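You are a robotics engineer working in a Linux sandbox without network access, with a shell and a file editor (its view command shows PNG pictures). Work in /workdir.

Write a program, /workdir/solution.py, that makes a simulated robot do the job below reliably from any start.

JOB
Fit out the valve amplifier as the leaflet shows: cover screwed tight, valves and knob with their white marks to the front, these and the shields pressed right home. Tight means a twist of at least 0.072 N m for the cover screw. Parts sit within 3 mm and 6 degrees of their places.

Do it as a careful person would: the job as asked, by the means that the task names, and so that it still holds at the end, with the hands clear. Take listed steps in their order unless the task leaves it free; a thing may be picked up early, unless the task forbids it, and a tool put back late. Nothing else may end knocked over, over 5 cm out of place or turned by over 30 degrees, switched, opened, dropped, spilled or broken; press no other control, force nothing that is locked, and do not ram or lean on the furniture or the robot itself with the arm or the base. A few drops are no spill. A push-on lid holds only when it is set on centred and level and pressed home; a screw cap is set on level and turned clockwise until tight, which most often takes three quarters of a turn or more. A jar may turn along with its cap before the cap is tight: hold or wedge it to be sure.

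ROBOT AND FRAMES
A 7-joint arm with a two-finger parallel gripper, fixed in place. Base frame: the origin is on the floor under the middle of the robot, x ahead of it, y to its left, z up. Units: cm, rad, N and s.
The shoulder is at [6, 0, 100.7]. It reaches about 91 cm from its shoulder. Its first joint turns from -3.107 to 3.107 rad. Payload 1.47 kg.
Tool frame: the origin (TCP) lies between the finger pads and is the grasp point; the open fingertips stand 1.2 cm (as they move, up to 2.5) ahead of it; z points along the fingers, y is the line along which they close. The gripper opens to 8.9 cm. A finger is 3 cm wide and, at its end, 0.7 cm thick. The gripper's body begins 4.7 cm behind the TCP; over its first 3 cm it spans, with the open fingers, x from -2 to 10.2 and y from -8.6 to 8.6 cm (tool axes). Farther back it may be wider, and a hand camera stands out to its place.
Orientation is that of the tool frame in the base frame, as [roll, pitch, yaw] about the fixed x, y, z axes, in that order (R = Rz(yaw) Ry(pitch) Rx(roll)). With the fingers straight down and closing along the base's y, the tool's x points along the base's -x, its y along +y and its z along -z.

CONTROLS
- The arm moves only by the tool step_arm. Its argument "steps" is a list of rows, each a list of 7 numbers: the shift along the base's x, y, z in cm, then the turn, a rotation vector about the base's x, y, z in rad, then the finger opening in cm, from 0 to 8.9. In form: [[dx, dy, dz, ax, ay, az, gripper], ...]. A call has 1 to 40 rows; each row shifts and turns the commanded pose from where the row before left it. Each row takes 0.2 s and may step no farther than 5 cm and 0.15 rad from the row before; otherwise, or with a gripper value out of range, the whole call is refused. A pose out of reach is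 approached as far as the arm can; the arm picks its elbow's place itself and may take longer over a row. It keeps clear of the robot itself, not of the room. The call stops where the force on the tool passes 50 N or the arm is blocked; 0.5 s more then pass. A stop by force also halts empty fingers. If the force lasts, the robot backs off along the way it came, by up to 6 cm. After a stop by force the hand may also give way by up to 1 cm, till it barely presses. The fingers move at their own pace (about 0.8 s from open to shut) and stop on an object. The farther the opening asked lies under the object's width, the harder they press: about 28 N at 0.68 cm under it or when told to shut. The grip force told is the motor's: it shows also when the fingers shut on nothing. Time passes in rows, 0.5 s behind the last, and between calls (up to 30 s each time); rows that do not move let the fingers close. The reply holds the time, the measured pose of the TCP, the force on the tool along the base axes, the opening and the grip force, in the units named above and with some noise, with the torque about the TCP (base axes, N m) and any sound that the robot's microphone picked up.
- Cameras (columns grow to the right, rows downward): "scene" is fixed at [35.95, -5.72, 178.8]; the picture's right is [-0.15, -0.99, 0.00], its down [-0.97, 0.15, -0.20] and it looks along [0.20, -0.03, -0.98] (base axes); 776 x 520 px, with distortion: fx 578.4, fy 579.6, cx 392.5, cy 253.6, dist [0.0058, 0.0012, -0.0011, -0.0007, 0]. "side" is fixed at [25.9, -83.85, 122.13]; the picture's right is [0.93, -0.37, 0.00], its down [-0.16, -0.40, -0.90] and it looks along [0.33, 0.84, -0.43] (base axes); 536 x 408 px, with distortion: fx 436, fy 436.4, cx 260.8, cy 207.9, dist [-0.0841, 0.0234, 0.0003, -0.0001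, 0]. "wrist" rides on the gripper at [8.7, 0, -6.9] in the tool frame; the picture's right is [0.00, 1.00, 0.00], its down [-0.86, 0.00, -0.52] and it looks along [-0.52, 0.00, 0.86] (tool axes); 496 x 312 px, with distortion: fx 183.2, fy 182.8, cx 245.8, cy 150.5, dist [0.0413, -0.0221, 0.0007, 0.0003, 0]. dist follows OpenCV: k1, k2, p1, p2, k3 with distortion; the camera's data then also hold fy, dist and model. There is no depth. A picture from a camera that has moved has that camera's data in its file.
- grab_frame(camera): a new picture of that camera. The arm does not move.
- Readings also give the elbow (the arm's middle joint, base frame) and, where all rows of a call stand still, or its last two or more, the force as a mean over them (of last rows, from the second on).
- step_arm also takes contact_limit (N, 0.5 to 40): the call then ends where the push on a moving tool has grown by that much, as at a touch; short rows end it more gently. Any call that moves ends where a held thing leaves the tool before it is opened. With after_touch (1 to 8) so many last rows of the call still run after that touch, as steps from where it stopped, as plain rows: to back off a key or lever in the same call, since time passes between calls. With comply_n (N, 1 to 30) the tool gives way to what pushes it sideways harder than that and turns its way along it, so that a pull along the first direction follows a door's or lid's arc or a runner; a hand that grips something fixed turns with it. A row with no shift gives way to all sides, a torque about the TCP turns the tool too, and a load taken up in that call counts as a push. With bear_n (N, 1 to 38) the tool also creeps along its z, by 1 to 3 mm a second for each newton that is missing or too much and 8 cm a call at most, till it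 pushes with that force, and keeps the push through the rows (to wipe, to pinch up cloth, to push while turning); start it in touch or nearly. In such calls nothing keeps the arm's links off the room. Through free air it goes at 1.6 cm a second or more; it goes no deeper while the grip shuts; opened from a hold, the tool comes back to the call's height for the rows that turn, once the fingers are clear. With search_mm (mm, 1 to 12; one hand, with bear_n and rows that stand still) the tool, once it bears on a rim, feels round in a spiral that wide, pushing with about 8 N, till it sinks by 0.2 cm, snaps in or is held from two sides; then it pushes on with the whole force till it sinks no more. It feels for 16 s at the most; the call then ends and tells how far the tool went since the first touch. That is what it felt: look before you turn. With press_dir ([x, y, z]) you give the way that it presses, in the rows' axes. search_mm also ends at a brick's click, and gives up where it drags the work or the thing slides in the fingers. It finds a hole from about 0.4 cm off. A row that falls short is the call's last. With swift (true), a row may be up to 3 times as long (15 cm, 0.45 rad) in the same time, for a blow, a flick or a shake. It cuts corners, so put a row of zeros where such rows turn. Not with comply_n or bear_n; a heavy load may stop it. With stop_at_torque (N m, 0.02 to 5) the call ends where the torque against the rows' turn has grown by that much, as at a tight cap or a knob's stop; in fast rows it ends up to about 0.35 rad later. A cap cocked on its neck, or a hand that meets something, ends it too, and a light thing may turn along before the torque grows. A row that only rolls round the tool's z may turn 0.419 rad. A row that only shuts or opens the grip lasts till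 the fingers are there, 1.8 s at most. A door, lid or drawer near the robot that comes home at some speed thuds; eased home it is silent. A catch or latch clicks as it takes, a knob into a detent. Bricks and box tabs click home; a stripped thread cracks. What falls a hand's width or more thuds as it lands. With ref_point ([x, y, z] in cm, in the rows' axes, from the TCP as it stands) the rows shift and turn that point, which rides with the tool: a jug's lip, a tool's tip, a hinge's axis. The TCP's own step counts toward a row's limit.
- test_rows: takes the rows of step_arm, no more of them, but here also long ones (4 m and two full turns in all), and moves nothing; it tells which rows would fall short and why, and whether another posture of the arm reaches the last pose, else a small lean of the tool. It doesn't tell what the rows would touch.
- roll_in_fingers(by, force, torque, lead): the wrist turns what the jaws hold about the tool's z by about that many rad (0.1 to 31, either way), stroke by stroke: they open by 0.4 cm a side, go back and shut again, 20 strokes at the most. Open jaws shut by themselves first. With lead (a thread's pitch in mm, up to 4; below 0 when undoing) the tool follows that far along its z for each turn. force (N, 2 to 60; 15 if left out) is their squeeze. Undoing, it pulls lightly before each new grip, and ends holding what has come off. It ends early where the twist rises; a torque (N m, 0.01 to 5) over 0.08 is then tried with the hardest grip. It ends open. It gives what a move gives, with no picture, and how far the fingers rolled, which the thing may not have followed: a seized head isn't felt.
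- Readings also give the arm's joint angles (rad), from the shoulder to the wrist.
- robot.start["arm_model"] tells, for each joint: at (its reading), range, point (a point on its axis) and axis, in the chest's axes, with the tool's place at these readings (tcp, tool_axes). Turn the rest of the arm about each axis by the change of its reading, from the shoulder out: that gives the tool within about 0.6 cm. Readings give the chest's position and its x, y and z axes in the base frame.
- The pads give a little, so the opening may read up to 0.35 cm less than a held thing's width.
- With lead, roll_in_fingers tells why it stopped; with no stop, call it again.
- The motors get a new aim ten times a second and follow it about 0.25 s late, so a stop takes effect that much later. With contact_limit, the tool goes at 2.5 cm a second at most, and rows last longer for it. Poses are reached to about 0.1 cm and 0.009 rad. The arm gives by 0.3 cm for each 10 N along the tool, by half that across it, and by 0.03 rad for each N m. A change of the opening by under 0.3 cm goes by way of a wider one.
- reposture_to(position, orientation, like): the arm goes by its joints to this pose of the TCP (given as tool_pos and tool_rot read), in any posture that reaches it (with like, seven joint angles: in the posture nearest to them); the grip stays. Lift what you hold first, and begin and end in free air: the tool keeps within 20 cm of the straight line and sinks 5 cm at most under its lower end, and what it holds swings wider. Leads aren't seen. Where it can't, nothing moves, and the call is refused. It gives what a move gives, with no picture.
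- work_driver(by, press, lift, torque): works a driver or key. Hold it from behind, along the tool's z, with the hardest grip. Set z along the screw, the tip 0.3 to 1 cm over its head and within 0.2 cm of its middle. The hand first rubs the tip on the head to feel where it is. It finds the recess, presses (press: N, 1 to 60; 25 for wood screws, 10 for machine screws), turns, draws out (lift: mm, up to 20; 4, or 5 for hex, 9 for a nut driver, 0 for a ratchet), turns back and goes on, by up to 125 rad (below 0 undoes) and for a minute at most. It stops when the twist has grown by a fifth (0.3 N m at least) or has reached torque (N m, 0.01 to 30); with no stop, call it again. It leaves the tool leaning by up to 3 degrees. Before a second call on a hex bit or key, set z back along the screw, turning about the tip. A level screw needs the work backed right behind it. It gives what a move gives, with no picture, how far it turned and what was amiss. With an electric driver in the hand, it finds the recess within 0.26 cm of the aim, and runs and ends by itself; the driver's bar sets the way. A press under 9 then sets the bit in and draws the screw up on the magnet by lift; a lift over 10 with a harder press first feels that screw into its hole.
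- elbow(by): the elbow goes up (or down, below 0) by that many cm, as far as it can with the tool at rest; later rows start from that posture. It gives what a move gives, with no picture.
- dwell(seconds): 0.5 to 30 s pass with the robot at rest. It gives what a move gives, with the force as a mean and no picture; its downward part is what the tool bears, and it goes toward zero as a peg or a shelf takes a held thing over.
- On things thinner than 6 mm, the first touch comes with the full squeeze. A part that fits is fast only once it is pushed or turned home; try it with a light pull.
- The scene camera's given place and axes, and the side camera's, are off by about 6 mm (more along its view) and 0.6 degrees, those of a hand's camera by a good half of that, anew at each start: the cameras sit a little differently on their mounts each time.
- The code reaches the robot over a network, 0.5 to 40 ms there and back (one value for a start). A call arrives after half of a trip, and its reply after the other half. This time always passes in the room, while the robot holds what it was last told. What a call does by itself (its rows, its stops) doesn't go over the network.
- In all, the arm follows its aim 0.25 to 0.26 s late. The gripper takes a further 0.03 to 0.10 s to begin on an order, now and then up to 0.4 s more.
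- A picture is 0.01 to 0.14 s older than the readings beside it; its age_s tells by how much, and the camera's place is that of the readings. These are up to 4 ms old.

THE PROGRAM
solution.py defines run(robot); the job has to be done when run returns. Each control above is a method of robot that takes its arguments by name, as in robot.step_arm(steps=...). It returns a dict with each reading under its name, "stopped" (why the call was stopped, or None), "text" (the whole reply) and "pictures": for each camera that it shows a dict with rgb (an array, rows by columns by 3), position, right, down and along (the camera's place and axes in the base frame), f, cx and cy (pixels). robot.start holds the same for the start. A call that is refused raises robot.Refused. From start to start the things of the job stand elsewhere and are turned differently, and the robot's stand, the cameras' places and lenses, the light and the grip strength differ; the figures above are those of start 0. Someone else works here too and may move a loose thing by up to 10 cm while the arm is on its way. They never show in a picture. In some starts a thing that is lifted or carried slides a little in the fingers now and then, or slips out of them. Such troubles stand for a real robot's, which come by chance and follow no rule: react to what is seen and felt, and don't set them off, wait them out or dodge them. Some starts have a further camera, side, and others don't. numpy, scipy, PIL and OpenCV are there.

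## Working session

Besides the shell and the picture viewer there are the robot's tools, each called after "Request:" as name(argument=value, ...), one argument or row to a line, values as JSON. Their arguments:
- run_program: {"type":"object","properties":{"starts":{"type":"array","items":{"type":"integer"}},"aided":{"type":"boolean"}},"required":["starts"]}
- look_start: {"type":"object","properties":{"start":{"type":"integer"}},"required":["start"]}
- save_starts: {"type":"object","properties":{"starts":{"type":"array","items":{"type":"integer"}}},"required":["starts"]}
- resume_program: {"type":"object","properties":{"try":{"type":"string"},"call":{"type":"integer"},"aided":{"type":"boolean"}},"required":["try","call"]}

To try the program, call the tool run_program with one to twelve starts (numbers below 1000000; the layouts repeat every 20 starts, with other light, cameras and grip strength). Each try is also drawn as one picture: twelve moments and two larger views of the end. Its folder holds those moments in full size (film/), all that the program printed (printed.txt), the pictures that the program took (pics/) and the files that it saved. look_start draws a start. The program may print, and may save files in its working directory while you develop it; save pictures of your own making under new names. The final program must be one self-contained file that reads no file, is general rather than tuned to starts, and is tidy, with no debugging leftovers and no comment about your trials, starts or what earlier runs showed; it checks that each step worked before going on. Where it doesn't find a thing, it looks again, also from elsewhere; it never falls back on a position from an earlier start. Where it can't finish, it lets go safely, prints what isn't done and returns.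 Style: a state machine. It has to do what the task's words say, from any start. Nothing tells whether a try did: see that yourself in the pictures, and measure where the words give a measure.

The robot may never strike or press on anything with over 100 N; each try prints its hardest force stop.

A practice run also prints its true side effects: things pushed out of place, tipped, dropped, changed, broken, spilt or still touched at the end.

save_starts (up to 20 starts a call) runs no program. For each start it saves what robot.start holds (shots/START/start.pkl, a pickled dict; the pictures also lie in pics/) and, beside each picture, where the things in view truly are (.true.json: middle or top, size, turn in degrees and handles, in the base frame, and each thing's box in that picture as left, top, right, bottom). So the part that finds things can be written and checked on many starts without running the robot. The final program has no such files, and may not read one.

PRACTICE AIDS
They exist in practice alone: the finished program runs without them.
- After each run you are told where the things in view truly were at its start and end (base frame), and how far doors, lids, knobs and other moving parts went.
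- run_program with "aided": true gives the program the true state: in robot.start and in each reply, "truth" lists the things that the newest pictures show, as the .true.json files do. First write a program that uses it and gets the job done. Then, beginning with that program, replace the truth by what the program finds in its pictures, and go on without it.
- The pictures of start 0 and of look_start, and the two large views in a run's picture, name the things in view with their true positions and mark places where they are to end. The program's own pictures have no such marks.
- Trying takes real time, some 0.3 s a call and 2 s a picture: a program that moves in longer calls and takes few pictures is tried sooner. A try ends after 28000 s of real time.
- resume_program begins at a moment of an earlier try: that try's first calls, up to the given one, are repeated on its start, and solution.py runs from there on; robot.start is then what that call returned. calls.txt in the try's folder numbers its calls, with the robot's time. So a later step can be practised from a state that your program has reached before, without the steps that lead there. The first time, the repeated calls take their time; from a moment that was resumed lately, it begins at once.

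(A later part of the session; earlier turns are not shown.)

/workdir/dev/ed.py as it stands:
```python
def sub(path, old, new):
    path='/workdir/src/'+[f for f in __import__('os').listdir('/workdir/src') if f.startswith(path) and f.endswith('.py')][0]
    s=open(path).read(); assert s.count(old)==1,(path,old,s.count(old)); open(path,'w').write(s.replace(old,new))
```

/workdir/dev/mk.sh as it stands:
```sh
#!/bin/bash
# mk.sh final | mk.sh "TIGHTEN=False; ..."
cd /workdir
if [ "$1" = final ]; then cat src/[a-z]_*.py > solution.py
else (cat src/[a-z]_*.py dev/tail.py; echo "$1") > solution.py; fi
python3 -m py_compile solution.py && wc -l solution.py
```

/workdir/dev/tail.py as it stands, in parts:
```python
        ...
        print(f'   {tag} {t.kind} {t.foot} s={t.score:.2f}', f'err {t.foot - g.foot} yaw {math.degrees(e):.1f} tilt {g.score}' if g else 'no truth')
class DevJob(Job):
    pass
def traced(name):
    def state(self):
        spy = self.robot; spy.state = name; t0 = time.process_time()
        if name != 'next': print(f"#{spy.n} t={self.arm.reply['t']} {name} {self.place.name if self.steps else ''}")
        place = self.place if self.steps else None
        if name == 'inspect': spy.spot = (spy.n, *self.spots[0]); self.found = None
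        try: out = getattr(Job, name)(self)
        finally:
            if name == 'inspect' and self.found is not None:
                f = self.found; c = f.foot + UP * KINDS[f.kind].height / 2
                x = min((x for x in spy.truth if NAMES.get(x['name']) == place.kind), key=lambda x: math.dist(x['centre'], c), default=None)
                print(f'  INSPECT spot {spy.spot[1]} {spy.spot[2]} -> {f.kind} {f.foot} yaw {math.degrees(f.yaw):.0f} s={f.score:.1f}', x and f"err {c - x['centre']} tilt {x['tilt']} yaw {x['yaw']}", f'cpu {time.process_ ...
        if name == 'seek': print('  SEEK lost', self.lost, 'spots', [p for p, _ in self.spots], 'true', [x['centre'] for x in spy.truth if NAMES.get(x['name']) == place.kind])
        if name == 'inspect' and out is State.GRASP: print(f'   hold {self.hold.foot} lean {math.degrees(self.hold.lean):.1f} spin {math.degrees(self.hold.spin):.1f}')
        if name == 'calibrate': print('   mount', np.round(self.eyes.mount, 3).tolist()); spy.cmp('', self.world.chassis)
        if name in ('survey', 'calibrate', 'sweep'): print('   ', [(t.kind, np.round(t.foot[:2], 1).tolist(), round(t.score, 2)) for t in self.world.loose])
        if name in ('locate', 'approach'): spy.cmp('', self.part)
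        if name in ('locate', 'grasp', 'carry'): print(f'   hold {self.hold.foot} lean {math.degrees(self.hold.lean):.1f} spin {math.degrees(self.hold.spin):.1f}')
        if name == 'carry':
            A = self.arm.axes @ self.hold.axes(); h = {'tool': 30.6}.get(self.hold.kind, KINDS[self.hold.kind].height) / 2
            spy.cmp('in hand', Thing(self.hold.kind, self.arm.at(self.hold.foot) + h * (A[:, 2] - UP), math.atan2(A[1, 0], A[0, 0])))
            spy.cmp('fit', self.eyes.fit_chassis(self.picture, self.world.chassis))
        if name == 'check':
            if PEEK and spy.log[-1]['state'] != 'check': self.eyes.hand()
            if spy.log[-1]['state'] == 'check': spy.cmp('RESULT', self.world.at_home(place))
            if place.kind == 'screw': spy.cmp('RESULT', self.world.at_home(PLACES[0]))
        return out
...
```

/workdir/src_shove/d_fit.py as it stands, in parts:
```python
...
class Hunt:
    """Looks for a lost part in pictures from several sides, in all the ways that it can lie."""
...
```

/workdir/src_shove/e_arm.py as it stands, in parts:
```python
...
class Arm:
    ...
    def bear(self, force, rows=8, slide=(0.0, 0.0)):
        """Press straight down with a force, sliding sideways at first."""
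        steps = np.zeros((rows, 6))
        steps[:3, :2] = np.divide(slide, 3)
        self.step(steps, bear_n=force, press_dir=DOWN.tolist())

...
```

```bash
cd /workdir; python3 - <<'E'
exec(open('dev/ed.py').read())
sub('e','''        """Press straight down with a force, sliding sideways at first."""''','''        """Press straight down with a force, sliding sideways in all but the last four rows."""''')
sub('e',"steps[:3, :2] = np.divide(slide, 3)","steps[:-4, :2] = np.divide(slide, rows - 4)")
s=open('dev/tail.py').read()
s=s.replace("self.found = None","FOUND[:] = [None]").replace("self.found","FOUND[0]")
s=s.replace("class DevJob(Job):","FOUND = [None]\n_find = Hunt.find\ndef _spy_find(*a, **k):\n    FOUND[0] = _find(*a, **k); return FOUND[0]\nHunt.find = _spy_find\nclass DevJob(Job):")
open('dev/tail.py','w').write(s)
E
sed -n 68,150p dev/tail.py; cat src/c_see.py | sed -n 1,130p; dev/mk.sh final
```

```text
        if name in ('locate', 'grasp', 'carry'): print(f'   hold {self.hold.foot} lean {math.degrees(self.hold.lean):.1f} spin {math.degrees(self.hold.spin):.1f}')
        if name == 'carry':
            A = self.arm.axes @ self.hold.axes(); h = {'tool': 30.6}.get(self.hold.kind, KINDS[self.hold.kind].height) / 2
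            spy.cmp('in hand', Thing(self.hold.kind, self.arm.at(self.hold.foot) + h * (A[:, 2] - UP), math.atan2(A[1, 0], A[0, 0])))
            spy.cmp('fit', self.eyes.fit_chassis(self.picture, self.world.chassis))
        if name == 'check':
            if PEEK and spy.log[-1]['state'] != 'check': self.eyes.hand()
            if spy.log[-1]['state'] == 'check': spy.cmp('RESULT', self.world.at_home(place))
            if place.kind == 'screw': spy.cmp('RESULT', self.world.at_home(PLACES[0]))
        return out
    return state
for _s in State:
    if _s is not State.DONE: setattr(DevJob, _s.name.lower(), traced(_s.name.lower()))
VERBOSE = False; ONLY = None; RESUME = None; FIRST = 'NEXT'; PEEK = True; experiment = None
def make_job(robot):
    spy = Spy(robot)
    if not RESUME:
        spy.job = job = DevJob(spy); return spy, job
    import base64, zlib
    st, e = pickle.loads(zlib.decompress(base64.b64decode(RESUME)))
    spy.start = st; spy.job = job = DevJob(spy); spy.n = e['n']
    job.arm.note(robot.start if 'tool_pos' in robot.start else robot.dwell(seconds=0.5)); job.arm.opening = e['opening']; job.arm.snapped = e['snapped']
    w = job.world; w.chassis = Thing(**e['chassis']); w.loose = [Thing(**t) for t in e['loose']]; w.emptied = e['emptied']; w.visited = e['visited']
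    w.fitted = [p for p in PLACES if p.name in e['fitted']]; job.eyes.mount = e['mount']; job.eyes.first = e['corr'] and Picture(e['first'], e['first']['position']); job.eyes.first.place, job.eyes.first.axes = e['corr']; job.lost = e['lost']; job.troubles = e['troubles']; job.calibrated = True
    job.holding = e['holding']; job.hold = e['hold'] and Hold(**e['hold']); job.part = e['part'] and Thing(**e['part']); job.yaw = e.get('yaw', 0.0)
    job.bias = e['bias'] and [Hold(**b) for b in e['bias']]
    job.steps = job.steps[[(a, p.name) for a, p in job.steps].index(e['step']):]
    return spy, job
def run(robot):
    import sys
    out = sys.stdout; sys.stdout = open('trace.txt', 'w')
    spy, job = make_job(robot)
    job.steps = [s for s in job.steps if ONLY is None or s[1].kind in ONLY]
    try:
        if experiment: experiment(spy, job)
        else: job.run(State[FIRST]) if RESUME else job.run()
    except Exception: traceback.print_exc(file=sys.stdout)
    sys.stdout.close(); sys.stdout = out
    lines = open('trace.txt').read().splitlines()
    for l in [l for l in lines if l and l[0] not in ' #'][-(40 if experiment else 6):]: print(l[:200 if experiment else 120])
    pickle.dump(dict(log=spy.log, start={k: v for k, v in spy.start.items()}), open('log.pkl', 'wb'))


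# ----------------------------------------------------------------------------------------------------- vision

GREY, BLACK, WHITE, STEEL = (105, 104, 102), (22, 22, 22), (215, 215, 215), (175, 175, 175)
CREAM, WOOD, GREEN, COPPER = (190, 178, 138), (175, 128, 78), (72, 102, 88), (175, 95, 45)
TO_FEATURES = np.array([[1 / 3, 1 / 3, 1 / 3], [0.8, 0.0, -0.8], [-0.8, 1.6, -0.8]], np.float32)
TOOL_COLOURS = {'stand': (28, 62, 150), 'other stand': (200, 150, 20)}
# Radii of a valve's base at its side, foot and neck, and radius and height of the rim of its silvered cap.
VALVE_LOOKS = {'rectifier': (1.66, 1.58, 1.48, 1.25, 10.5), 'driver': (1.51, 1.47, 1.42, 1.02, 8.72),
               'power': (1.64, 1.55, 1.45, 1.36, 12.18)}
SLOTS = np.arange(-3, 4) * 0.7
WALL = 0.2              # thickness of the cover
TOOL_SKIRT = 11.5       # height of the lower edge of the screwdriver's body over its tip


def features(rgb):
    """Log brightness, warmth and greenness: exposure and colour cast only shift them."""
    return cv2.transform(np.log(np.asarray(rgb, np.float32) + 12.0), TO_FEATURES)


class Picture:
    """A camera's picture with its place, which a mount correction (shift and turn in its own axes) amends."""

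    def __init__(self, data, place, mount=np.zeros(6)):
        self.rgb = np.asarray(data['rgb'])
        self.focal = np.array([data['f'], data.get('fy', data['f'])])
        self.centre = np.array([data['cx'], data['cy']])
        self.dist = np.array(data.get('dist', np.zeros(5)), float)
        self.given = (np.array(place, float), np.array([data['right'], data['down'], data['along']], float).T)
        self.remount(mount)
        self.features = features(self.rgb)
        sharp, mean = (cv2.GaussianBlur(self.rgb.astype(np.float32), (0, 0), blur) for blur in (0.6, 3.0))
        self.slopes = [cv2.transform(cv2.Sobel(sharp, -1, *order, scale=1 / 8) / (mean + 12.0), TO_FEATURES)
                       for order in ((1, 0), (0, 1))]
        self.free = np.ones(self.rgb.shape[:2], np.uint8)

    def remount(self, mount):
        place, axes = self.given
        self.place = place + axes @ mount[:3]
        self.axes = axes @ Rotation.from_rotvec(mount[3:]).as_matrix()

    def project(self, points, precision=np.float32):
        """Pixels of points; those that the lens cannot show fall outside the picture."""
        local = (np.asarray(points, float) - self.place) @ self.axes
        depth = np.maximum(local[..., 2], 1e-3)
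        x, y = local[..., 0] / depth, local[..., 1] / depth
        r2, (k1, k2, p1, p2) = x * x + y * y, self.dist[:4]
        gain = 1 + r2 * (k1 + k2 * r2)
        pixels = np.stack([x * gain + 2 * p1 * x * y + p2 * (r2 + 2 * x * x),
                           y * gain + p1 * (r2 + 2 * y * y) + 2 * p2 * x * y], -1) * self.focal + self.centre
        return np.where((r2 < 2.9)[..., None], pixels, -50.0).astype(precision)

    def on_level(self, pixel, z):
        """The point at height z that a pixel shows."""
        matrix = np.array([[self.focal[0], 0, self.centre[0]], [0, self.focal[1], self.centre[1]], [0, 0, 1.0]])
        ray = self.axes @ np.r_[cv2.undistortPoints(np.array([[pixel]], float), matrix, self.dist).ravel(), 1.0]
        return self.place + ray * (z - self.place[2]) / ray[2]

    def mask_out(self, centres, radii):
        """Mark what these spheres of the robot hide."""
        for centre, radius in zip(centres, radii):
            sight = unit(centre - self.place)
            side = unit(np.cross(sight, self.axes[:, 1]))
            rim = self.project([centre + radius * (math.cos(a) * side + math.sin(a) * np.cross(sight, side))
                                for a in np.arange(0, 2 * math.pi, 0.4)])
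            rim = rim[rim[:, 0] != -50.0]
            if len(rim) > 2:
                cv2.fillConvexPoly(self.free, np.round(rim).astype(np.int32), 0)

    def mask_thing(self, thing, margin):
        """Mark what a thing hides, and a margin round it."""
        shape = KINDS[thing.kind]
        u, v = np.add(shape.half, shape.radius + margin)
        corners = self.project([thing.point(*corner) for corner in itertools.product((-u, u), (-v, v), (0.0, shape.height))])
        cv2.fillConvexPoly(self.free, cv2.convexHull(np.round(corners).astype(np.int32)), 0)

    def edges(self):
        return np.sqrt(sum((slope ** 2).sum(2) for slope in self.slopes))

    def sample(self, image, points):
        """Values of an image at points, which are arranged in rows and columns."""
        return cv2.remap(image, self.project(points), None, cv2.INTER_LINEAR)

    def shows(self, points):
        pixels = self.project(np.reshape(points, (1, -1, 3)))
        return cv2.remap(self.free, pixels, None, cv2.INTER_NEAREST).reshape(np.shape(points)[:-1]) > 0

    def plan(self, centre, half, step):
        """The level plane through centre seen from above: columns along x, rows along y; and where it is in view."""
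        ticks = np.arange(-round(half / step), round(half / step) + 1) * step
        points = centre + np.stack([*np.meshgrid(ticks, ticks), np.zeros((len(ticks),) * 2)], -1)
        pixels = self.project(points)
        blur = 0.45 * step * self.focal[0] / np.linalg.norm(centre - self.place)
        image = cv2.GaussianBlur(self.features, (0, 0), blur) if blur > 0.5 else self.features
        view, seen = cv2.remap(image, pixels, None, cv2.INTER_LINEAR), cv2.remap(self.free, pixels, None, cv2.INTER_NEAREST) > 0
        view[~seen] = np.median(view[seen], axis=0) if seen.any() else 0.0
        return view, seen


class Sketch:
    """A small drawing of a thing from above, in its own axes, to be matched with a plan view."""
    FINE = 4

    def __init__(self, half_u, half_v, step, ground):
        self.step, self.count = step, np.array([round(half_u / step), round(half_v / step)])
        columns, rows = (2 * self.count + 1) * self.FINE
        self.canvas = np.full((rows, columns, 3), ground, np.uint8)

    def fill(self, points, colour):
        pixels = (np.asarray(points) / self.step + self.count + 0.5) * self.FINE - 0.5
        cv2.fillConvexPoly(self.canvas, cv2.convexHull(np.round(pixels * 16).astype(np.int32)), colour, cv2.LINE_8, 4)

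    def box(self, u, v, half_u, half_v, colour, to=(0.0, 0.0)):
        corners = np.array([(u + a * half_u, v + b * half_v) for a in (-1, 1) for b in (-1, 1)])
        self.fill(np.r_[corners, corners + to], colour)

    def disc(self, u, v, radius, colour, to=(0.0, 0.0)):
        """A disc, drawn out toward another centre where an upright cylinder is seen at a slant."""
        ring = circle(radius, 24)[:, :2] + (u, v)
        self.fill(np.r_[ring, ring + to], colour)

    def template(self):
        small = cv2.resize(self.canvas, tuple(2 * self.count + 1), interpolation=cv2.INTER_AREA)
        return features(cv2.GaussianBlur(small, (0, 0), 0.6))


def circle(radius, count, z=0.0):
    angles = np.arange(count) * 2 * math.pi / count
    return np.stack([radius * np.cos(angles), radius * np.sin(angles), np.full(count, z)], 1)
2365 solution.py
```

Request:
run_program(
  starts=[1000,1001,1002,1003,1004,1005,1006,1007,1008,1009],
)

```text
start 1000: the program ran to its end; ended at 760 s after 509 calls; force stops 0; side effects: none; picture: runs/051_start1000/film.png
truly, at the start (base frame, cm): amplifier chassis middle [53.8, -8.0, 78.5], turned -90.0 degrees; transformer cover middle [52.6, -36.4, 75.6], turned -88.0 degrees; cover screw middle [62.6, -36.9, 75.6], turned 164.0 degrees; cover screw middle [61.6, -40.3, 75.6], turned 164.0 degrees; volume knob middle [52.9, -27.6, 73.9], turned -50.0 degrees; rectifier valve middle [65.8, 16.9, 79.5], turned -141.0 degrees; driver valve middle [53.3, 23.3, 78.6], turned 159.0 degrees; driver valve middle [57.8, 16.3, 78.6], turned -126.0 degrees; power valve middle [61.3, 23.8, 80.4], turned 144.0 degrees; power valve middle [69.3, 24.3, 80.4], turned -161.0 degrees; valve shield middle [44.2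, -31.2, 77.1], turned 180.0 degrees; valve shield middle [45.7, -41.5, 77.1], turned 179.0 degrees; electric cross screwdriver middle [72.3, -36.3, 88.9], turned -113.0 degrees; cover screw block middle [62.1, -38.6, 74.2], turned -106.0 degrees; way bar (green end pushed in: it drives in; red: o middle [71.9, -36.1, 83.8], slid to 0.5 (shut -0.5, open 0.5); electric cross screwdriver shaft middle [72.4, -36.3, 78.5], turned to -0.0 degrees (shut 0.0, open 360.0)
truly, at the end (base frame, cm): amplifier chassis middle [53.8, -8.0, 78.5], turned -90.0 degrees; transformer cover middle [60.3, -8.0, 81.4], turned -90.0 degrees; cover screw middle [60.4, -4.1, 83.4], turned 123.0 degrees; cover screw middle [60.4, -11.9, 83.4], turned -151.0 degrees; volume knob middle [47.2, -8.0, 79.9], turned -92.0 degrees; rectifier valve middle [53.6, -8.0, 82.9], turned 180.0 degrees; driver valve middle [47.8, -14.8, 81.9], turned 180.0 degrees; driver valve middle [47.8, -1.3, 81.9], turned 180.0 degrees; power valve middle [53.4, -19.8, 83.8], turned 180.0 degrees; power valve middle [52.7, 2.8, 85.1], turned -170.0 degrees; valve shield middle [47.8, -14.8, 82.9], turned -155.0 degrees; valve shield middle [47.8, -1.2, 82.9], turned -132.0 degrees; cross screwdriver middle [45.0, 36.0, 74.5], turned -90.0 degrees; woofer screw middle [52.3, 33.1, 75.6], turned 180.0 degrees; woofer screw middle [52.3, 36.7, 75.6], turned 180.0 degrees; electric cross screwdriver middle [62.7, 38.5, 88.9], turned -90.0 degrees
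truly, parts that move: way bar (green end pushed in: it drives in; red: o slides from -5 (shut) to 5 (open) mm: 5 at the start, 5 to 5 on the way, 5 at the end; electric cross screwdriver shaft turns from 0 (shut) to 360 (open) degrees: -0 at the start, -4555.9 to -0 on the way, -0 at the end
press_top: the left power valve does not snap home
grasp: the power is not in the fingers
locate: no power is found
locate: no power is found
locate: no power is found
locate: no power is found
locate: no power is found
locate: no power is found
locate: no power is found
locate: no power is found
Not done: fit the left power valve

start 1001: the program ran to its end; ended at 695 s after 442 calls; force stops 0; side effects: none; picture: runs/051_start1001/film.png
truly, at the start (base frame, cm): amplifier chassis middle [43.8, 2.0, 78.5], turned -90.0 degrees; transformer cover middle [45.4, -25.3, 75.6], turned -81.0 degrees; cover screw middle [55.7, -26.3, 75.6], turned -175.0 degrees; cover screw middle [56.1, -29.9, 75.6], turned -175.0 degrees; volume knob middle [55.1, -17.1, 73.9], turned -27.0 degrees; rectifier valve middle [50.3, 23.2, 79.5], turned -147.0 degrees; driver valve middle [38.5, 30.7, 78.6], turned 153.0 degrees; driver valve middle [42.3, 23.4, 78.6], turned -132.0 degrees; power valve middle [46.5, 30.5, 80.4], turned 138.0 degrees; power valve middle [54.5, 30.2, 80.4], turned -167.0 degrees; valve shield middle [35.5, -17.4, 77.1], turned 31.0 degrees; valve shield middle [37.1, -24.8, 77.1], turned 152.0 degrees; cross screwdriver middle [61.3, 9.8, 74.5], turned -86.0 degrees; electric cross screwdriver middle [64.0, -26.9, 88.9], turned -91.0 degrees; valve rack middle [46.4, 26.9, 74.3], turned -92.0 degrees; way bar (green end pushed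 in: it drives in; red: o middle [63.5, -26.9, 83.8], slid to 0.5 (shut -0.5, open 0.5)
truly, at the end (base frame, cm): amplifier chassis middle [43.8, 2.0, 78.5], turned -90.0 degrees; transformer cover middle [50.4, 2.0, 81.4], turned -90.0 degrees; cover screw middle [50.4, -1.9, 83.4], turned 179.0 degrees; cover screw middle [50.4, 5.9, 83.4], turned -169.0 degrees; volume knob middle [37.2, 2.0, 79.9], turned -90.0 degrees; rectifier valve middle [43.6, 2.0, 82.9], turned -180.0 degrees; driver valve middle [37.8, -4.8, 81.9], turned -180.0 degrees; driver valve middle [37.8, 8.8, 81.9], turned 180.0 degrees; power valve middle [43.4, -9.7, 83.8], turned -180.0 degrees; power valve middle [43.3, 13.8, 83.7], turned -180.0 degrees; valve shield middle [37.8, 8.8, 82.9], turned 117.0 degrees; valve shield middle [37.8, -4.8, 82.9], turned 178.0 degrees; cross screwdriver middle [61.3, 9.8, 74.5], turned -86.0 degrees; valve rack middle [46.4, 26.9, 74.3], turned -92.0 degrees; electric cross screwdriver middle [64.2, -26.8, 88.9], turned -91.0 degrees; way bar (green end pushed in: it drives in; red: o middle [63.6, -26.9, 83.9], slid to 0.5 (shut -0.5, open 0.5)
truly, parts that move: way bar (green end pushed in: it drives in; red: o slides from -5 (shut) to 5 (open) mm: 5 at the start, 5 to 5 on the way, 5 at the end; electric cross screwdriver shaft turns from 0 (shut) to 360 (open) degrees: -0 at the start, -4511.5 to -0 on the way, -0 at the end
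approach: the screw no longer stands as it did
The amplifier is fitted out.

start 1002: the program ran to its end; ended at 735 s after 465 calls; force stops 0; side effects: none; picture: runs/051_start1002/film.png
truly, at the start (base frame, cm): amplifier chassis middle [63.8, 7.0, 78.5], turned -90.0 degrees; transformer cover middle [65.7, -20.1, 75.6], turned -88.0 degrees; cover screw middle [74.9, -19.0, 75.6], turned -180.0 degrees; cover screw middle [74.9, -22.6, 75.6], turned -180.0 degrees; volume knob middle [82.0, -7.8, 73.9], turned -10.0 degrees; rectifier valve middle [67.1, 27.9, 79.5], turned -137.0 degrees; driver valve middle [54.2, 33.4, 78.6], turned 163.0 degrees; driver valve middle [59.1, 26.9, 78.6], turned -122.0 degrees; power valve middle [62.1, 34.5, 80.4], turned 148.0 degrees; power valve middle [70.0, 35.6, 80.4], turned -157.0 degrees; valve shield middle [56.0, -14.8, 77.1], turned 48.0 degrees; valve shield middle [54.3, -25.4, 77.1], turned -154.0 degrees
truly, at the end (base frame, cm): amplifier chassis middle [63.8, 7.0, 78.5], turned -90.0 degrees; transformer cover middle [70.5, 7.0, 81.4], turned 89.0 degrees; cover screw middle [70.4, 10.9, 83.4], turned -170.0 degrees; cover screw middle [70.4, 3.1, 83.4], turned 132.0 degrees; volume knob middle [57.2, 7.0, 79.9], turned -94.0 degrees; rectifier valve middle [63.6, 7.0, 82.9], turned 180.0 degrees; driver valve middle [57.8, 0.2, 81.9], turned 180.0 degrees; driver valve middle [57.8, 13.8, 81.9], turned 180.0 degrees; power valve middle [63.3, -4.8, 83.7], turned 180.0 degrees; power valve middle [63.3, 18.8, 83.8], turned 180.0 degrees; valve shield middle [57.8, 13.8, 82.9], turned 83.0 degrees; valve shield middle [57.8, 0.2, 82.9], turned -124.0 degrees
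truly, parts that move: way bar (green end pushed in: it drives in; red: o slides from -5 (shut) to 5 (open) mm: 5 at the start, 5 to 5 on the way, 5 at the end; electric cross screwdriver shaft turns from 0 (shut) to 360 (open) degrees: -0 at the start, -4438.4 to -0 on the way, -0 at the end
grasp: the knob is not in the fingers
The amplifier is fitted out.

start 1003: the program ran to its end; ended at 730 s after 501 calls; force stops 0; side effects: none; picture: runs/051_start1003/film.png
truly, at the start (base frame, cm): amplifier chassis middle [53.8, -3.0, 78.5], turned -90.0 degrees; transformer cover middle [53.9, -26.8, 75.6], turned -83.0 degrees; cover screw middle [62.2, -30.3, 75.6], turned -143.0 degrees; cover screw middle [64.4, -33.2, 75.6], turned -143.0 degrees; volume knob middle [65.4, -23.4, 73.9], turned -55.0 degrees; rectifier valve middle [69.3, 20.9, 79.5], turned -128.0 degrees; driver valve middle [55.7, 24.4, 78.6], turned 172.0 degrees; driver valve middle [61.6, 18.6, 78.6], turned -113.0 degrees; power valve middle [63.4, 26.7, 80.4], turned 157.0 degrees; power valve middle [71.0, 29.0, 80.4], turned -148.0 degrees; valve shield middle [43.3, -25.2, 77.1], turned -178.0 degrees; valve shield middle [47.5, -37.1, 77.1], turned -165.0 degrees; woofer screw middle [52.3, 38.1, 75.6], turned 180.0 degrees; electric cross screwdriver middle [62.7, 43.5, 88.9], turned -90.0 degrees; valve rack middle [64.4, 23.2, 74.3], turned -73.0 degrees
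truly, at the end (base frame, cm): amplifier chassis middle [53.8, -3.0, 78.5], turned -90.0 degrees; transformer cover middle [60.4, -3.0, 81.4], turned -90.0 degrees; cover screw middle [60.4, 0.9, 83.4], turned 166.0 degrees; cover screw middle [60.4, -6.9, 83.4], turned 172.0 degrees; volume knob middle [47.2, -3.0, 79.9], turned -88.0 degrees; rectifier valve middle [53.6, -3.0, 82.9], turned 180.0 degrees; driver valve middle [47.8, 3.8, 81.9], turned 180.0 degrees; driver valve middle [47.8, -9.8, 81.9], turned 180.0 degrees; power valve middle [53.4, -14.8, 83.7], turned 180.0 degrees; power valve middle [53.4, 8.9, 83.7], turned 180.0 degrees; valve shield middle [47.8, 3.8, 82.9], turned -148.0 degrees; valve shield middle [47.8, -9.8, 82.9], turned -140.0 degrees; cross screwdriver middle [45.0, 41.0, 74.5], turned -90.0 degrees; woofer screw middle [52.3, 38.1, 75.6], turned 180.0 degrees; woofer screw middle [52.3, 41.7, 75.6], turned 180.0 degrees; woofer screw middle [52.3, 45.3, 75.6], turned 180.0 degrees
truly, parts that move: way bar (green end pushed in: it drives in; red: o slides from -5 (shut) to 5 (open) mm: 5 at the start, 5 to 5 on the way, 5 at the end; electric cross screwdriver shaft turns from 0 (shut) to 360 (open) degrees: -0 at the start, -4522.2 to -0 on the way, -0 at the end
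The amplifier is fitted out.

start 1004: the program ran to its end; ended at 701 s after 449 calls; force stops 0; side effects: none; picture: runs/051_start1004/film.png
truly, at the start (base frame, cm): amplifier chassis middle [58.8, -8.0, 78.5], turned -90.0 degrees; transformer cover middle [59.8, -32.1, 75.6], turned -100.0 degrees; volume knob middle [69.3, -26.8, 73.9], turned -95.0 degrees; rectifier valve middle [63.7, 14.4, 79.5], turned -145.0 degrees; driver valve middle [51.6, 21.5, 78.6], turned 155.0 degrees; driver valve middle [55.7, 14.4, 78.6], turned -130.0 degrees; power valve middle [59.6, 21.6, 80.4], turned 140.0 degrees; power valve middle [67.6, 21.7, 80.4], turned -165.0 degrees; valve shield middle [52.0, -30.1, 77.1], turned -5.0 degrees; valve shield middle [50.8, -42.1, 77.1], turned 171.0 degrees; valve rack middle [59.6, 18.0, 74.3], turned -90.0 degrees; cross screwdriver middle [79.3, -0.8, 74.5], turned -83.0 degrees
truly, at the end (base frame, cm): amplifier chassis middle [58.8, -8.0, 78.5], turned -90.0 degrees; transformer cover middle [65.4, -8.0, 81.4], turned -90.0 degrees; cover screw middle [65.4, -11.9, 83.4], turned 101.0 degrees; cover screw middle [65.4, -4.1, 83.4], turned 117.0 degrees; volume knob middle [52.2, -8.0, 79.9], turned -89.0 degrees; rectifier valve middle [58.6, -8.0, 82.9], turned 180.0 degrees; driver valve middle [52.7, -14.8, 81.9], turned 180.0 degrees; driver valve middle [52.8, -1.2, 81.8], turned 180.0 degrees; power valve middle [58.3, -19.8, 83.8], turned 180.0 degrees; power valve middle [58.3, 3.8, 83.8], turned 180.0 degrees; valve shield middle [52.8, -14.8, 82.9], turned 10.0 degrees; valve shield middle [52.8, -1.2, 82.9], turned -149.0 degrees; valve rack middle [59.6, 18.0, 74.3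], turned -90.0 degrees
truly, parts that move: way bar (green end pushed in: it drives in; red: o slides from -5 (shut) to 5 (open) mm: 5 at the start, 5 to 5 on the way, 5 at the end; electric cross screwdriver shaft turns from 0 (shut) to 360 (open) degrees: -0 at the start, -4527.4 to -0 on the way, -0 at the end
The amplifier is fitted out.

start 1005: the program ran to its end; ended at 727 s after 475 calls; force stops 0; side effects: none; picture: runs/051_start1005/film.png
truly, at the start (base frame, cm): amplifier chassis middle [53.8, -3.0, 78.5], turned -90.0 degrees; transformer cover middle [53.1, -28.1, 75.6], turned -96.0 degrees; cover screw middle [64.7, -29.9, 75.6], turned 171.0 degrees; cover screw middle [64.1, -33.4, 75.6], turned 171.0 degrees; volume knob middle [73.3, -17.8, 73.9], turned 21.0 degrees; rectifier valve middle [63.1, 19.8, 79.5], turned -144.0 degrees; driver valve middle [51.0, 26.8, 78.6], turned 156.0 degrees; driver valve middle [55.1, 19.7, 78.6], turned -129.0 degrees; power valve middle [59.0, 26.9, 80.4], turned 141.0 degrees; power valve middle [67.0, 27.1, 80.4], turned -164.0 degrees; valve shield middle [44.0, -24.0, 77.1], turned 176.0 degrees; valve shield middle [45.4, -31.5, 77.1], turned -159.0 degrees; electric cross screwdriver middle [62.7, 43.5, 88.9], turned -90.0 degrees; woofer screw middle [52.3, 38.1, 75.6], turned 180.0 degrees; cross screwdriver middle [45.0, 41.0, 74.5], turned -90.0 degrees; way bar (green end pushed in: it drives in; red: o middle [62.2, 43.5, 83.8], slid to 0.5 (shut -0.5, open 0.5)
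truly, at the end (base frame, cm): amplifier chassis middle [53.8, -3.0, 78.5], turned -90.0 degrees; transformer cover middle [60.3, -3.0, 81.4], turned -90.0 degrees; cover screw middle [60.4, -6.9, 83.4], turned 133.0 degrees; cover screw middle [60.4, 0.9, 83.4], turned 137.0 degrees; volume knob middle [47.2, -3.0, 79.9], turned -92.0 degrees; rectifier valve middle [53.6, -3.0, 82.8], turned 180.0 degrees; driver valve middle [47.8, -9.8, 81.8], turned 180.0 degrees; driver valve middle [47.8, 3.8, 81.8], turned 180.0 degrees; power valve middle [53.3, -14.8, 83.8], turned 180.0 degrees; power valve middle [53.4, 8.7, 83.7], turned -180.0 degrees; valve shield middle [47.8, 3.8, 82.9], turned -155.0 degrees; valve shield middle [47.8, -9.8, 82.9], turned -133.0 degrees; cross screwdriver middle [45.0, 41.0, 74.5], turned -90.0 degrees; woofer screw middle [52.3, 38.1, 75.6], turned 180.0 degrees; woofer screw middle [52.3, 41.7, 75.6], turned 180.0 degrees; valve rack middle [59.0, 23.3, 74.3], turned -89.0 degrees
truly, parts that move: way bar (green end pushed in: it drives in; red: o slides from -5 (shut) to 5 (open) mm: 5 at the start, 5 to 5 on the way, 5 at the end; electric cross screwdriver shaft turns from 0 (shut) to 360 (open) degrees: -0 at the start, -4461.6 to -0 on the way, -0 at the end
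grasp: the knob is not in the fingers
The amplifier is fitted out.

start 1006: the program ran to its end; ended at 844 s after 524 calls; force stops 0; side effects: none; picture: runs/051_start1006/film.png
truly, at the start (base frame, cm): amplifier chassis middle [43.8, -13.0, 78.5], turned -90.0 degrees; transformer cover middle [45.8, -41.2, 75.6], turned -89.0 degrees; volume knob middle [48.2, -31.8, 73.9], turned -14.0 degrees; rectifier valve middle [55.8, 9.2, 79.5], turned -146.0 degrees; driver valve middle [44.0, 16.7, 78.6], turned 154.0 degrees; driver valve middle [47.8, 9.4, 78.6], turned -131.0 degrees; power valve middle [51.9, 16.5, 80.4], turned 139.0 degrees; power valve middle [59.9, 16.2, 80.4], turned -166.0 degrees; valve shield middle [37.6, -32.9, 77.1], turned -167.0 degrees; valve shield middle [35.2, -44.7, 77.1], turned 155.0 degrees; electric cross screwdriver middle [62.0, -31.7, 88.9], turned -77.0 degrees; way bar (green end pushed in: it drives in; red: o middle [61.5, -31.8, 83.8], slid to 0.5 (shut -0.5, open 0.5); electric cross screwdriver shaft middle [62.0, -31.6, 78.5], turned to -0.0 degrees (shut 0.0, open 360.0); blue screwdriver block middle [62.1, -31.6, 76.5], turned -77.0 degrees; cover screw block middle [58.7, -43.7, 74.2], turned -73.0 degrees; cross screwdriver middle [63.4, -6.2, 74.5], turned -113.0 degrees
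truly, at the end (base frame, cm): amplifier chassis middle [43.8, -13.0, 78.5], turned -90.0 degrees; transformer cover middle [50.4, -13.0, 81.4], turned -90.0 degrees; cover screw middle [50.4, -16.9, 83.4], turned 169.0 degrees; cover screw middle [50.4, -9.1, 83.4], turned 173.0 degrees; volume knob middle [37.2, -13.0, 79.9], turned -91.0 degrees; rectifier valve middle [43.6, -13.0, 82.8], turned 180.0 degrees; driver valve middle [37.8, -19.8, 81.9], turned 180.0 degrees; driver valve middle [37.8, -6.2, 81.9], turned 180.0 degrees; power valve middle [43.4, -24.8, 83.8], turned 180.0 degrees; power valve middle [43.3, -1.3, 83.7], turned 180.0 degrees; valve shield middle [37.8, -6.2, 82.9], turned -135.0 degrees; valve shield middle [37.8, -19.8, 82.9], turned -159.0 degrees
truly, parts that move: way bar (green end pushed in: it drives in; red: o slides from -5 (shut) to 5 (open) mm: 5 at the start, 5 to 5 on the way, 5 at the end; electric cross screwdriver shaft turns from 0 (shut) to 360 (open) degrees: -0 at the start, -4514.9 to -0 on the way, -0 at the end
grasp: the knob is not in the fingers
carry: the knob is not in the fingers
The amplifier is fitted out.

start 1007: the program ran to its end; ended at 755 s after 503 calls; force stops 0; side effects: none; picture: runs/051_start1007/film.png
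truly, at the start (base frame, cm): amplifier chassis middle [65.7, -2.4, 78.5], turned -80.0 degrees; transformer cover middle [65.5, -32.1, 75.6], turned -107.0 degrees; cover screw middle [73.7, -29.8, 75.6], turned -176.0 degrees; cover screw middle [73.9, -33.4, 75.6], turned -176.0 degrees; volume knob middle [66.2, -22.7, 73.9], turned -55.0 degrees; rectifier valve middle [69.4, 18.7, 79.5], turned -147.0 degrees; driver valve middle [57.6, 26.2, 78.6], turned 153.0 degrees; driver valve middle [61.4, 18.9, 78.6], turned -132.0 degrees; power valve middle [65.6, 26.0, 80.4], turned 138.0 degrees; power valve middle [73.6, 25.7, 80.4], turned -167.0 degrees; valve shield middle [56.5, -26.0, 77.1], turned 180.0 degrees; valve shield middle [55.9, -33.5, 77.1], turned 152.0 degrees; cross screwdriver middle [55.0, 41.0, 74.5], turned -90.0 degrees; woofer screw middle [62.3, 38.1, 75.6], turned 180.0 degrees; electric cross screwdriver middle [72.7, 43.5, 88.9], turned -90.0 degrees; valve rack middle [65.5, 22.4, 74.3], turned -92.0 degrees
truly, at the end (base frame, cm): amplifier chassis middle [65.7, -2.4, 78.5], turned -80.0 degrees; transformer cover middle [72.2, -1.2, 81.4], turned -80.0 degrees; cover screw middle [72.9, -5.1, 83.4], turned -151.0 degrees; cover screw middle [71.5, 2.6, 83.4], turned 105.0 degrees; volume knob middle [59.2, -3.6, 79.9], turned -79.0 degrees; rectifier valve middle [65.5, -2.5, 82.8], turned -170.0 degrees; driver valve middle [61.0, -10.2, 81.9], turned -170.0 degrees; driver valve middle [58.5, 3.2, 81.9], turned -170.0 degrees; power valve middle [67.4, -14.1, 83.7], turned -170.0 degrees; power valve middle [63.1, 9.1, 83.8], turned -170.0 degrees; valve shield middle [58.6, 3.2, 82.9], turned -151.0 degrees; valve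 shield middle [61.0, -10.2, 82.9], turned -168.0 degrees
truly, parts that move: way bar (green end pushed in: it drives in; red: o slides from -5 (shut) to 5 (open) mm: 5 at the start, 5 to 5 on the way, 5 at the end; electric cross screwdriver shaft turns from 0 (shut) to 360 (open) degrees: -0 at the start, -4919.7 to -0 on the way, -0 at the end
The amplifier is fitted out.

start 1008: the program ran to its end; ended at 742 s after 492 calls; force stops 0; side effects: none; picture: runs/051_start1008/film.png
truly, at the start (base frame, cm): amplifier chassis middle [63.8, -3.0, 78.5], turned -90.0 degrees; transformer cover middle [64.4, -29.2, 75.6], turned -95.0 degrees; cover screw middle [71.5, -34.3, 75.6], turned 175.0 degrees; cover screw middle [71.1, -37.9, 75.6], turned 175.0 degrees; volume knob middle [73.9, -22.5, 73.9], turned -22.0 degrees; rectifier valve middle [68.1, 18.7, 79.5], turned -147.0 degrees; driver valve middle [56.3, 26.2, 78.6], turned 153.0 degrees; driver valve middle [60.1, 18.9, 78.6], turned -132.0 degrees; power valve middle [64.3, 26.0, 80.4], turned 138.0 degrees; power valve middle [72.3, 25.7, 80.4], turned -167.0 degrees; valve shield middle [56.3, -23.1, 77.1], turned 174.0 degrees; valve shield middle [55.5, -33.8, 77.1], turned 164.0 degrees; cross screwdriver middle [55.0, 41.0, 74.5], turned -90.0 degrees; woofer screw middle [62.3, 38.1, 75.6], turned 180.0 degrees; woofer screw middle [62.3, 41.7, 75.6], turned 180.0 degrees; electric cross screwdriver middle [72.7, 43.5, 88.9], turned -90.0 degrees
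truly, at the end (base frame, cm): amplifier chassis middle [63.8, -3.0, 78.5], turned -90.0 degrees; transformer cover middle [70.4, -2.9, 81.4], turned -90.0 degrees; cover screw middle [70.4, -6.9, 83.4], turned 111.0 degrees; cover screw middle [70.4, 0.9, 83.4], turned 119.0 degrees; volume knob middle [57.2, -3.0, 79.9], turned -89.0 degrees; rectifier valve middle [63.6, -3.0, 82.8], turned 180.0 degrees; driver valve middle [57.8, -9.8, 81.9], turned 180.0 degrees; driver valve middle [57.7, 3.8, 81.8], turned 180.0 degrees; power valve middle [63.3, -14.8, 83.8], turned 180.0 degrees; power valve middle [63.3, 8.8, 83.7], turned 180.0 degrees; valve shield middle [57.8, 3.8, 82.9], turned -135.0 degrees; valve shield middle [57.8, -9.8, 82.9], turned -180.0 degrees
truly, parts that move: way bar (green end pushed in: it drives in; red: o slides from -5 (shut) to 5 (open) mm: 5 at the start, 5 to 5 on the way, 5 at the end; electric cross screwdriver shaft turns from 0 (shut) to 360 (open) degrees: -0 at the start, -4598.6 to -0 on the way, -0 at the end
The amplifier is fitted out.

start 1009: the program ran to its end; ended at 745 s after 484 calls; force stops 0; side effects: none; picture: runs/051_start1009/film.png
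truly, at the start (base frame, cm): amplifier chassis middle [60.1, -6.9, 78.5], turned -87.0 degrees; transformer cover middle [59.4, -35.6, 75.6], turned -85.0 degrees; cover screw middle [68.7, -36.5, 75.6], turned -158.0 degrees; cover screw middle [70.0, -39.8, 75.6], turned -158.0 degrees; volume knob middle [69.4, -29.6, 73.9], turned -43.0 degrees; rectifier valve middle [69.8, 13.4, 79.5], turned -142.0 degrees; driver valve middle [57.4, 19.9, 78.6], turned 158.0 degrees; driver valve middle [61.8, 12.9, 78.6], turned -127.0 degrees; power valve middle [65.3, 20.3, 80.4], turned 143.0 degrees; power valve middle [73.3, 20.8, 80.4], turned -162.0 degrees; valve shield middle [50.9, -28.0, 77.1], turned 163.0 degrees; valve shield middle [51.2, -39.1, 77.1], turned 122.0 degrees; cross screwdriver middle [50.0, 36.0, 74.5], turned -90.0 degrees; woofer screw middle [57.3, 33.1, 75.6], turned 180.0 degrees; electric cross screwdriver middle [67.7, 38.5, 88.9], turned -90.0 degrees; woofer screw middle [57.3, 36.7, 75.6], turned 180.0 degrees
truly, at the end (base frame, cm): amplifier chassis middle [60.1, -6.9, 78.5], turned -87.0 degrees; transformer cover middle [66.7, -6.6, 81.4], turned -87.0 degrees; cover screw middle [66.9, -10.5, 83.4], turned 177.0 degrees; cover screw middle [66.5, -2.7, 83.4], turned -168.0 degrees; volume knob middle [53.5, -7.3, 79.9], turned -88.0 degrees; rectifier valve middle [59.9, -6.9, 82.9], turned -177.0 degrees; driver valve middle [54.4, -14.0, 81.9], turned -177.0 degrees; driver valve middle [53.7, -0.5, 81.9], turned -177.0 degrees; power valve middle [60.3, -18.7, 83.8], turned -177.0 degrees; power valve middle [59.1, 4.8, 83.8], turned -177.0 degrees; valve shield middle [53.8, -0.4, 82.9], turned -166.0 degrees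; valve shield middle [54.5, -14.0, 82.9], turned 147.0 degrees; cross screwdriver middle [50.0, 36.0, 74.5], turned -90.0 degrees; woofer screw middle [57.3, 33.1, 75.6], turned 180.0 degrees; woofer screw middle [57.3, 36.7, 75.6], turned 180.0 degrees
truly, parts that move: way bar (green end pushed in: it drives in; red: o slides from -5 (shut) to 5 (open) mm: 5 at the start, 5 to 5 on the way, 5 at the end; electric cross screwdriver shaft turns from 0 (shut) to 360 (open) degrees: -0 at the start, -6844.8 to -0 on the way, -0 at the end
The amplifier is fitted out.
```

View /workdir/runs/051_start1000/film.png

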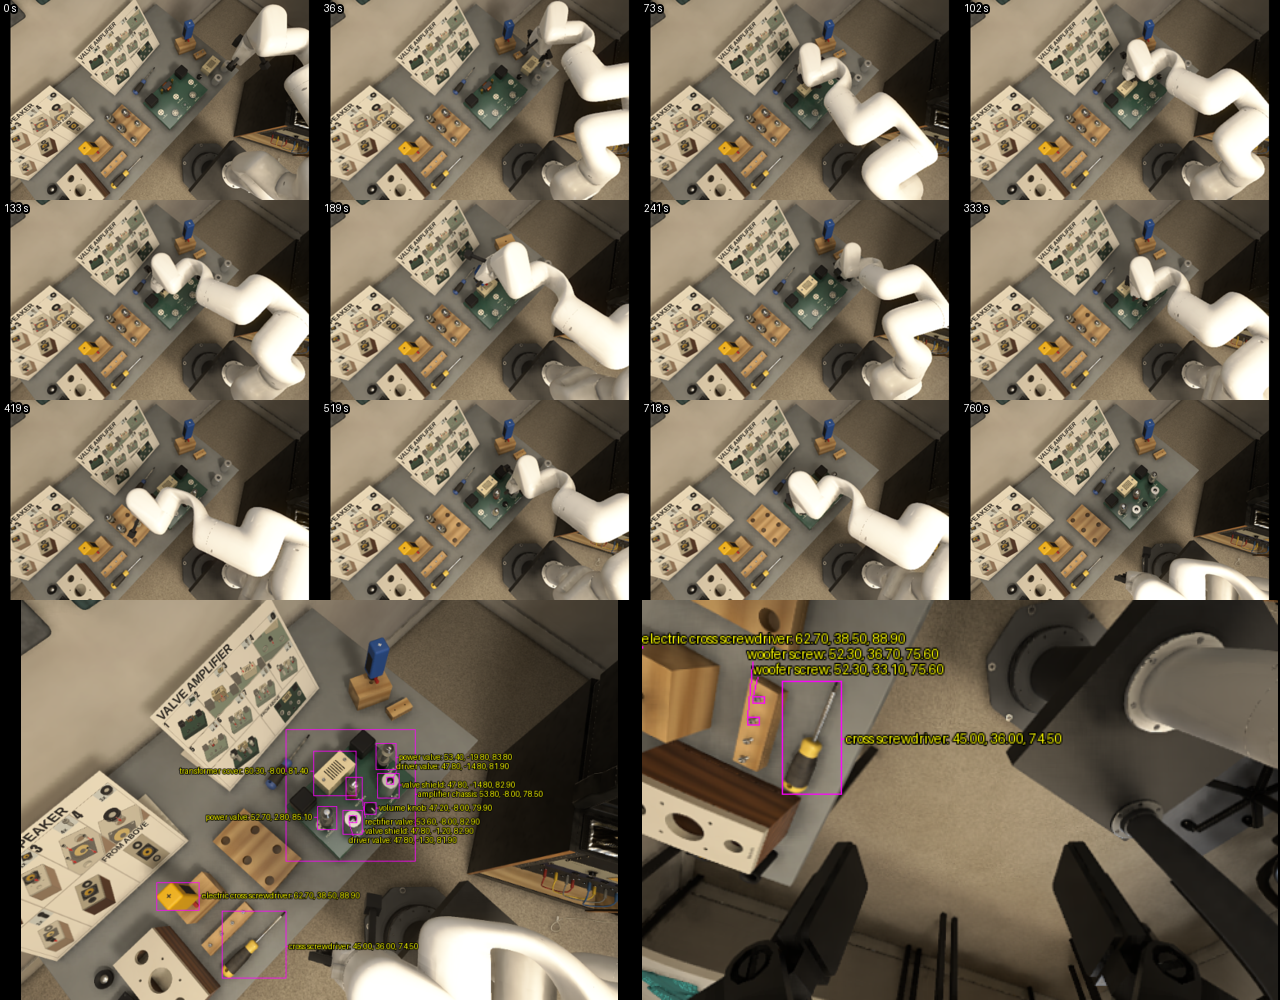

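```bash
cd /workdir; cp solution.py dev/final_051.py; cp -r src src_051; ls runs/051_start1000 runs/051_start1000/pics | tail -90 | tr '\n' ' '; echo; sed -n 395,470p runs/051_start1000/calls.txt | cut -c1-220
```

```text
098_wrist.json 098_wrist.png 105_wrist.json 105_wrist.png 108_wrist.json 108_wrist.png 125_wrist.json 125_wrist.png 142_wrist.json 142_wrist.png 154_wrist.json 154_wrist.png 156_wrist.json 156_wrist.png 162_wrist.json 162_wrist.png 165_wrist.json 165_wrist.png 189_wrist.json 189_wrist.png 193_wrist.json 193_wrist.png 196_wrist.json 196_wrist.png 198_wrist.json 198_wrist.png 205_wrist.json 205_wrist.png 208_wrist.json 208_wrist.png 210_wrist.json 210_wrist.png 246_wrist.json 246_wrist.png 248_wrist.json 248_wrist.png 253_wrist.json 253_wrist.png 258_wrist.json 258_wrist.png 293_wrist.json 293_wrist.png 296_wrist.json 296_wrist.png 298_wrist.json 298_wrist.png 303_wrist.json 303_wrist.png 307_wrist.json 307_wrist.png 343_wrist.json 343_wrist.png 346_wrist.json 346_wrist.png 351_wrist.json 351_wrist.png 354_wrist.json 354_wrist.png 376_wrist.json 376_wrist.png 378_wrist.json 378_wrist.png 383_wrist.json 383_wrist.png 387_wrist.json 387_wrist.png 409_wrist.json 409_wrist.png 411_wrist.json 411_wrist.png 416_wrist.json 416_wrist.png 420_wrist.json 420_wrist.png 459_wrist.json 459_wrist.png 462_wrist.json 462_wrist.png 467_wrist.json 467_wrist.png 470_wrist.json 470_wrist.png 472_wrist.json 472_wrist.png 499_wrist.json 499_wrist.png 525_wrist.json 525_wrist.png 529_wrist.json 529_wrist.png 
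395 619.4 s step_arm
396 620.5 s step_arm
397 621.7 s step_arm
398 622.8 s step_arm
399 623.9 s step_arm
400 625.0 s step_arm
401 626.2 s step_arm
402 627.3 s step_arm
403 628.4 s step_arm
404 629.5 s step_arm
405 630.7 s step_arm
406 631.8 s step_arm
407 633.2 s step_arm
408 634.9 s step_arm
409 635.9 s reposture_to
410 637.0 s reposture_to
411 638.0 s reposture_to
412 646.6 s step_arm
413 649.1 s step_arm
414 649.1 s grab_frame
415 658.9 s step_arm
416 660.6 s step_arm
417 660.6 s grab_frame
418 661.4 s step_arm
419 665.5 s step_arm
420 666.2 s step_arm
421 667.3 s step_arm
422 667.4 s grab_frame
423 669.0 s step_arm
424 673.9 s step_arm
425 674.0 s grab_frame
426 675.6 s step_arm
427 675.6 s grab_frame
428 677.1 s step_arm
429 677.8 s step_arm
430 678.6 s step_arm
431 679.7 s step_arm
432 680.8 s step_arm
433 682.0 s step_arm
434 683.1 s step_arm
435 684.2 s step_arm
436 685.3 s step_arm
437 686.5 s step_arm
438 687.6 s step_arm
439 688.7 s step_arm
440 689.8 s step_arm
441 691.0 s step_arm
442 692.1 s step_arm
443 693.2 s step_arm
444 694.3 s step_arm
445 695.5 s step_arm
446 696.6 s step_arm
447 697.7 s step_arm
448 698.9 s step_arm
449 700.0 s step_arm
450 701.1 s step_arm
451 702.2 s step_arm
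452 703.4 s step_arm
453 703.4 s grab_frame
454 704.4 s step_arm
455 706.0 s step_arm
456 707.3 s step_arm
457 708.4 s step_arm
458 709.1 s step_arm
459 709.9 s step_arm
460 712.0 s step_arm
461 713.1 s step_arm
462 714.3 s step_arm
463 715.4 s step_arm
464 716.5 s step_arm
465 717.7 s step_arm
466 718.8 s step_arm
467 719.9 s step_arm
468 721.0 s step_arm
469 722.2 s step_arm
470 723.3 s step_arm
```

```bash
cd /workdir; dev/mk.sh "VERBOSE=False; PEEK=False"
```

```text
2474 solution.py
```

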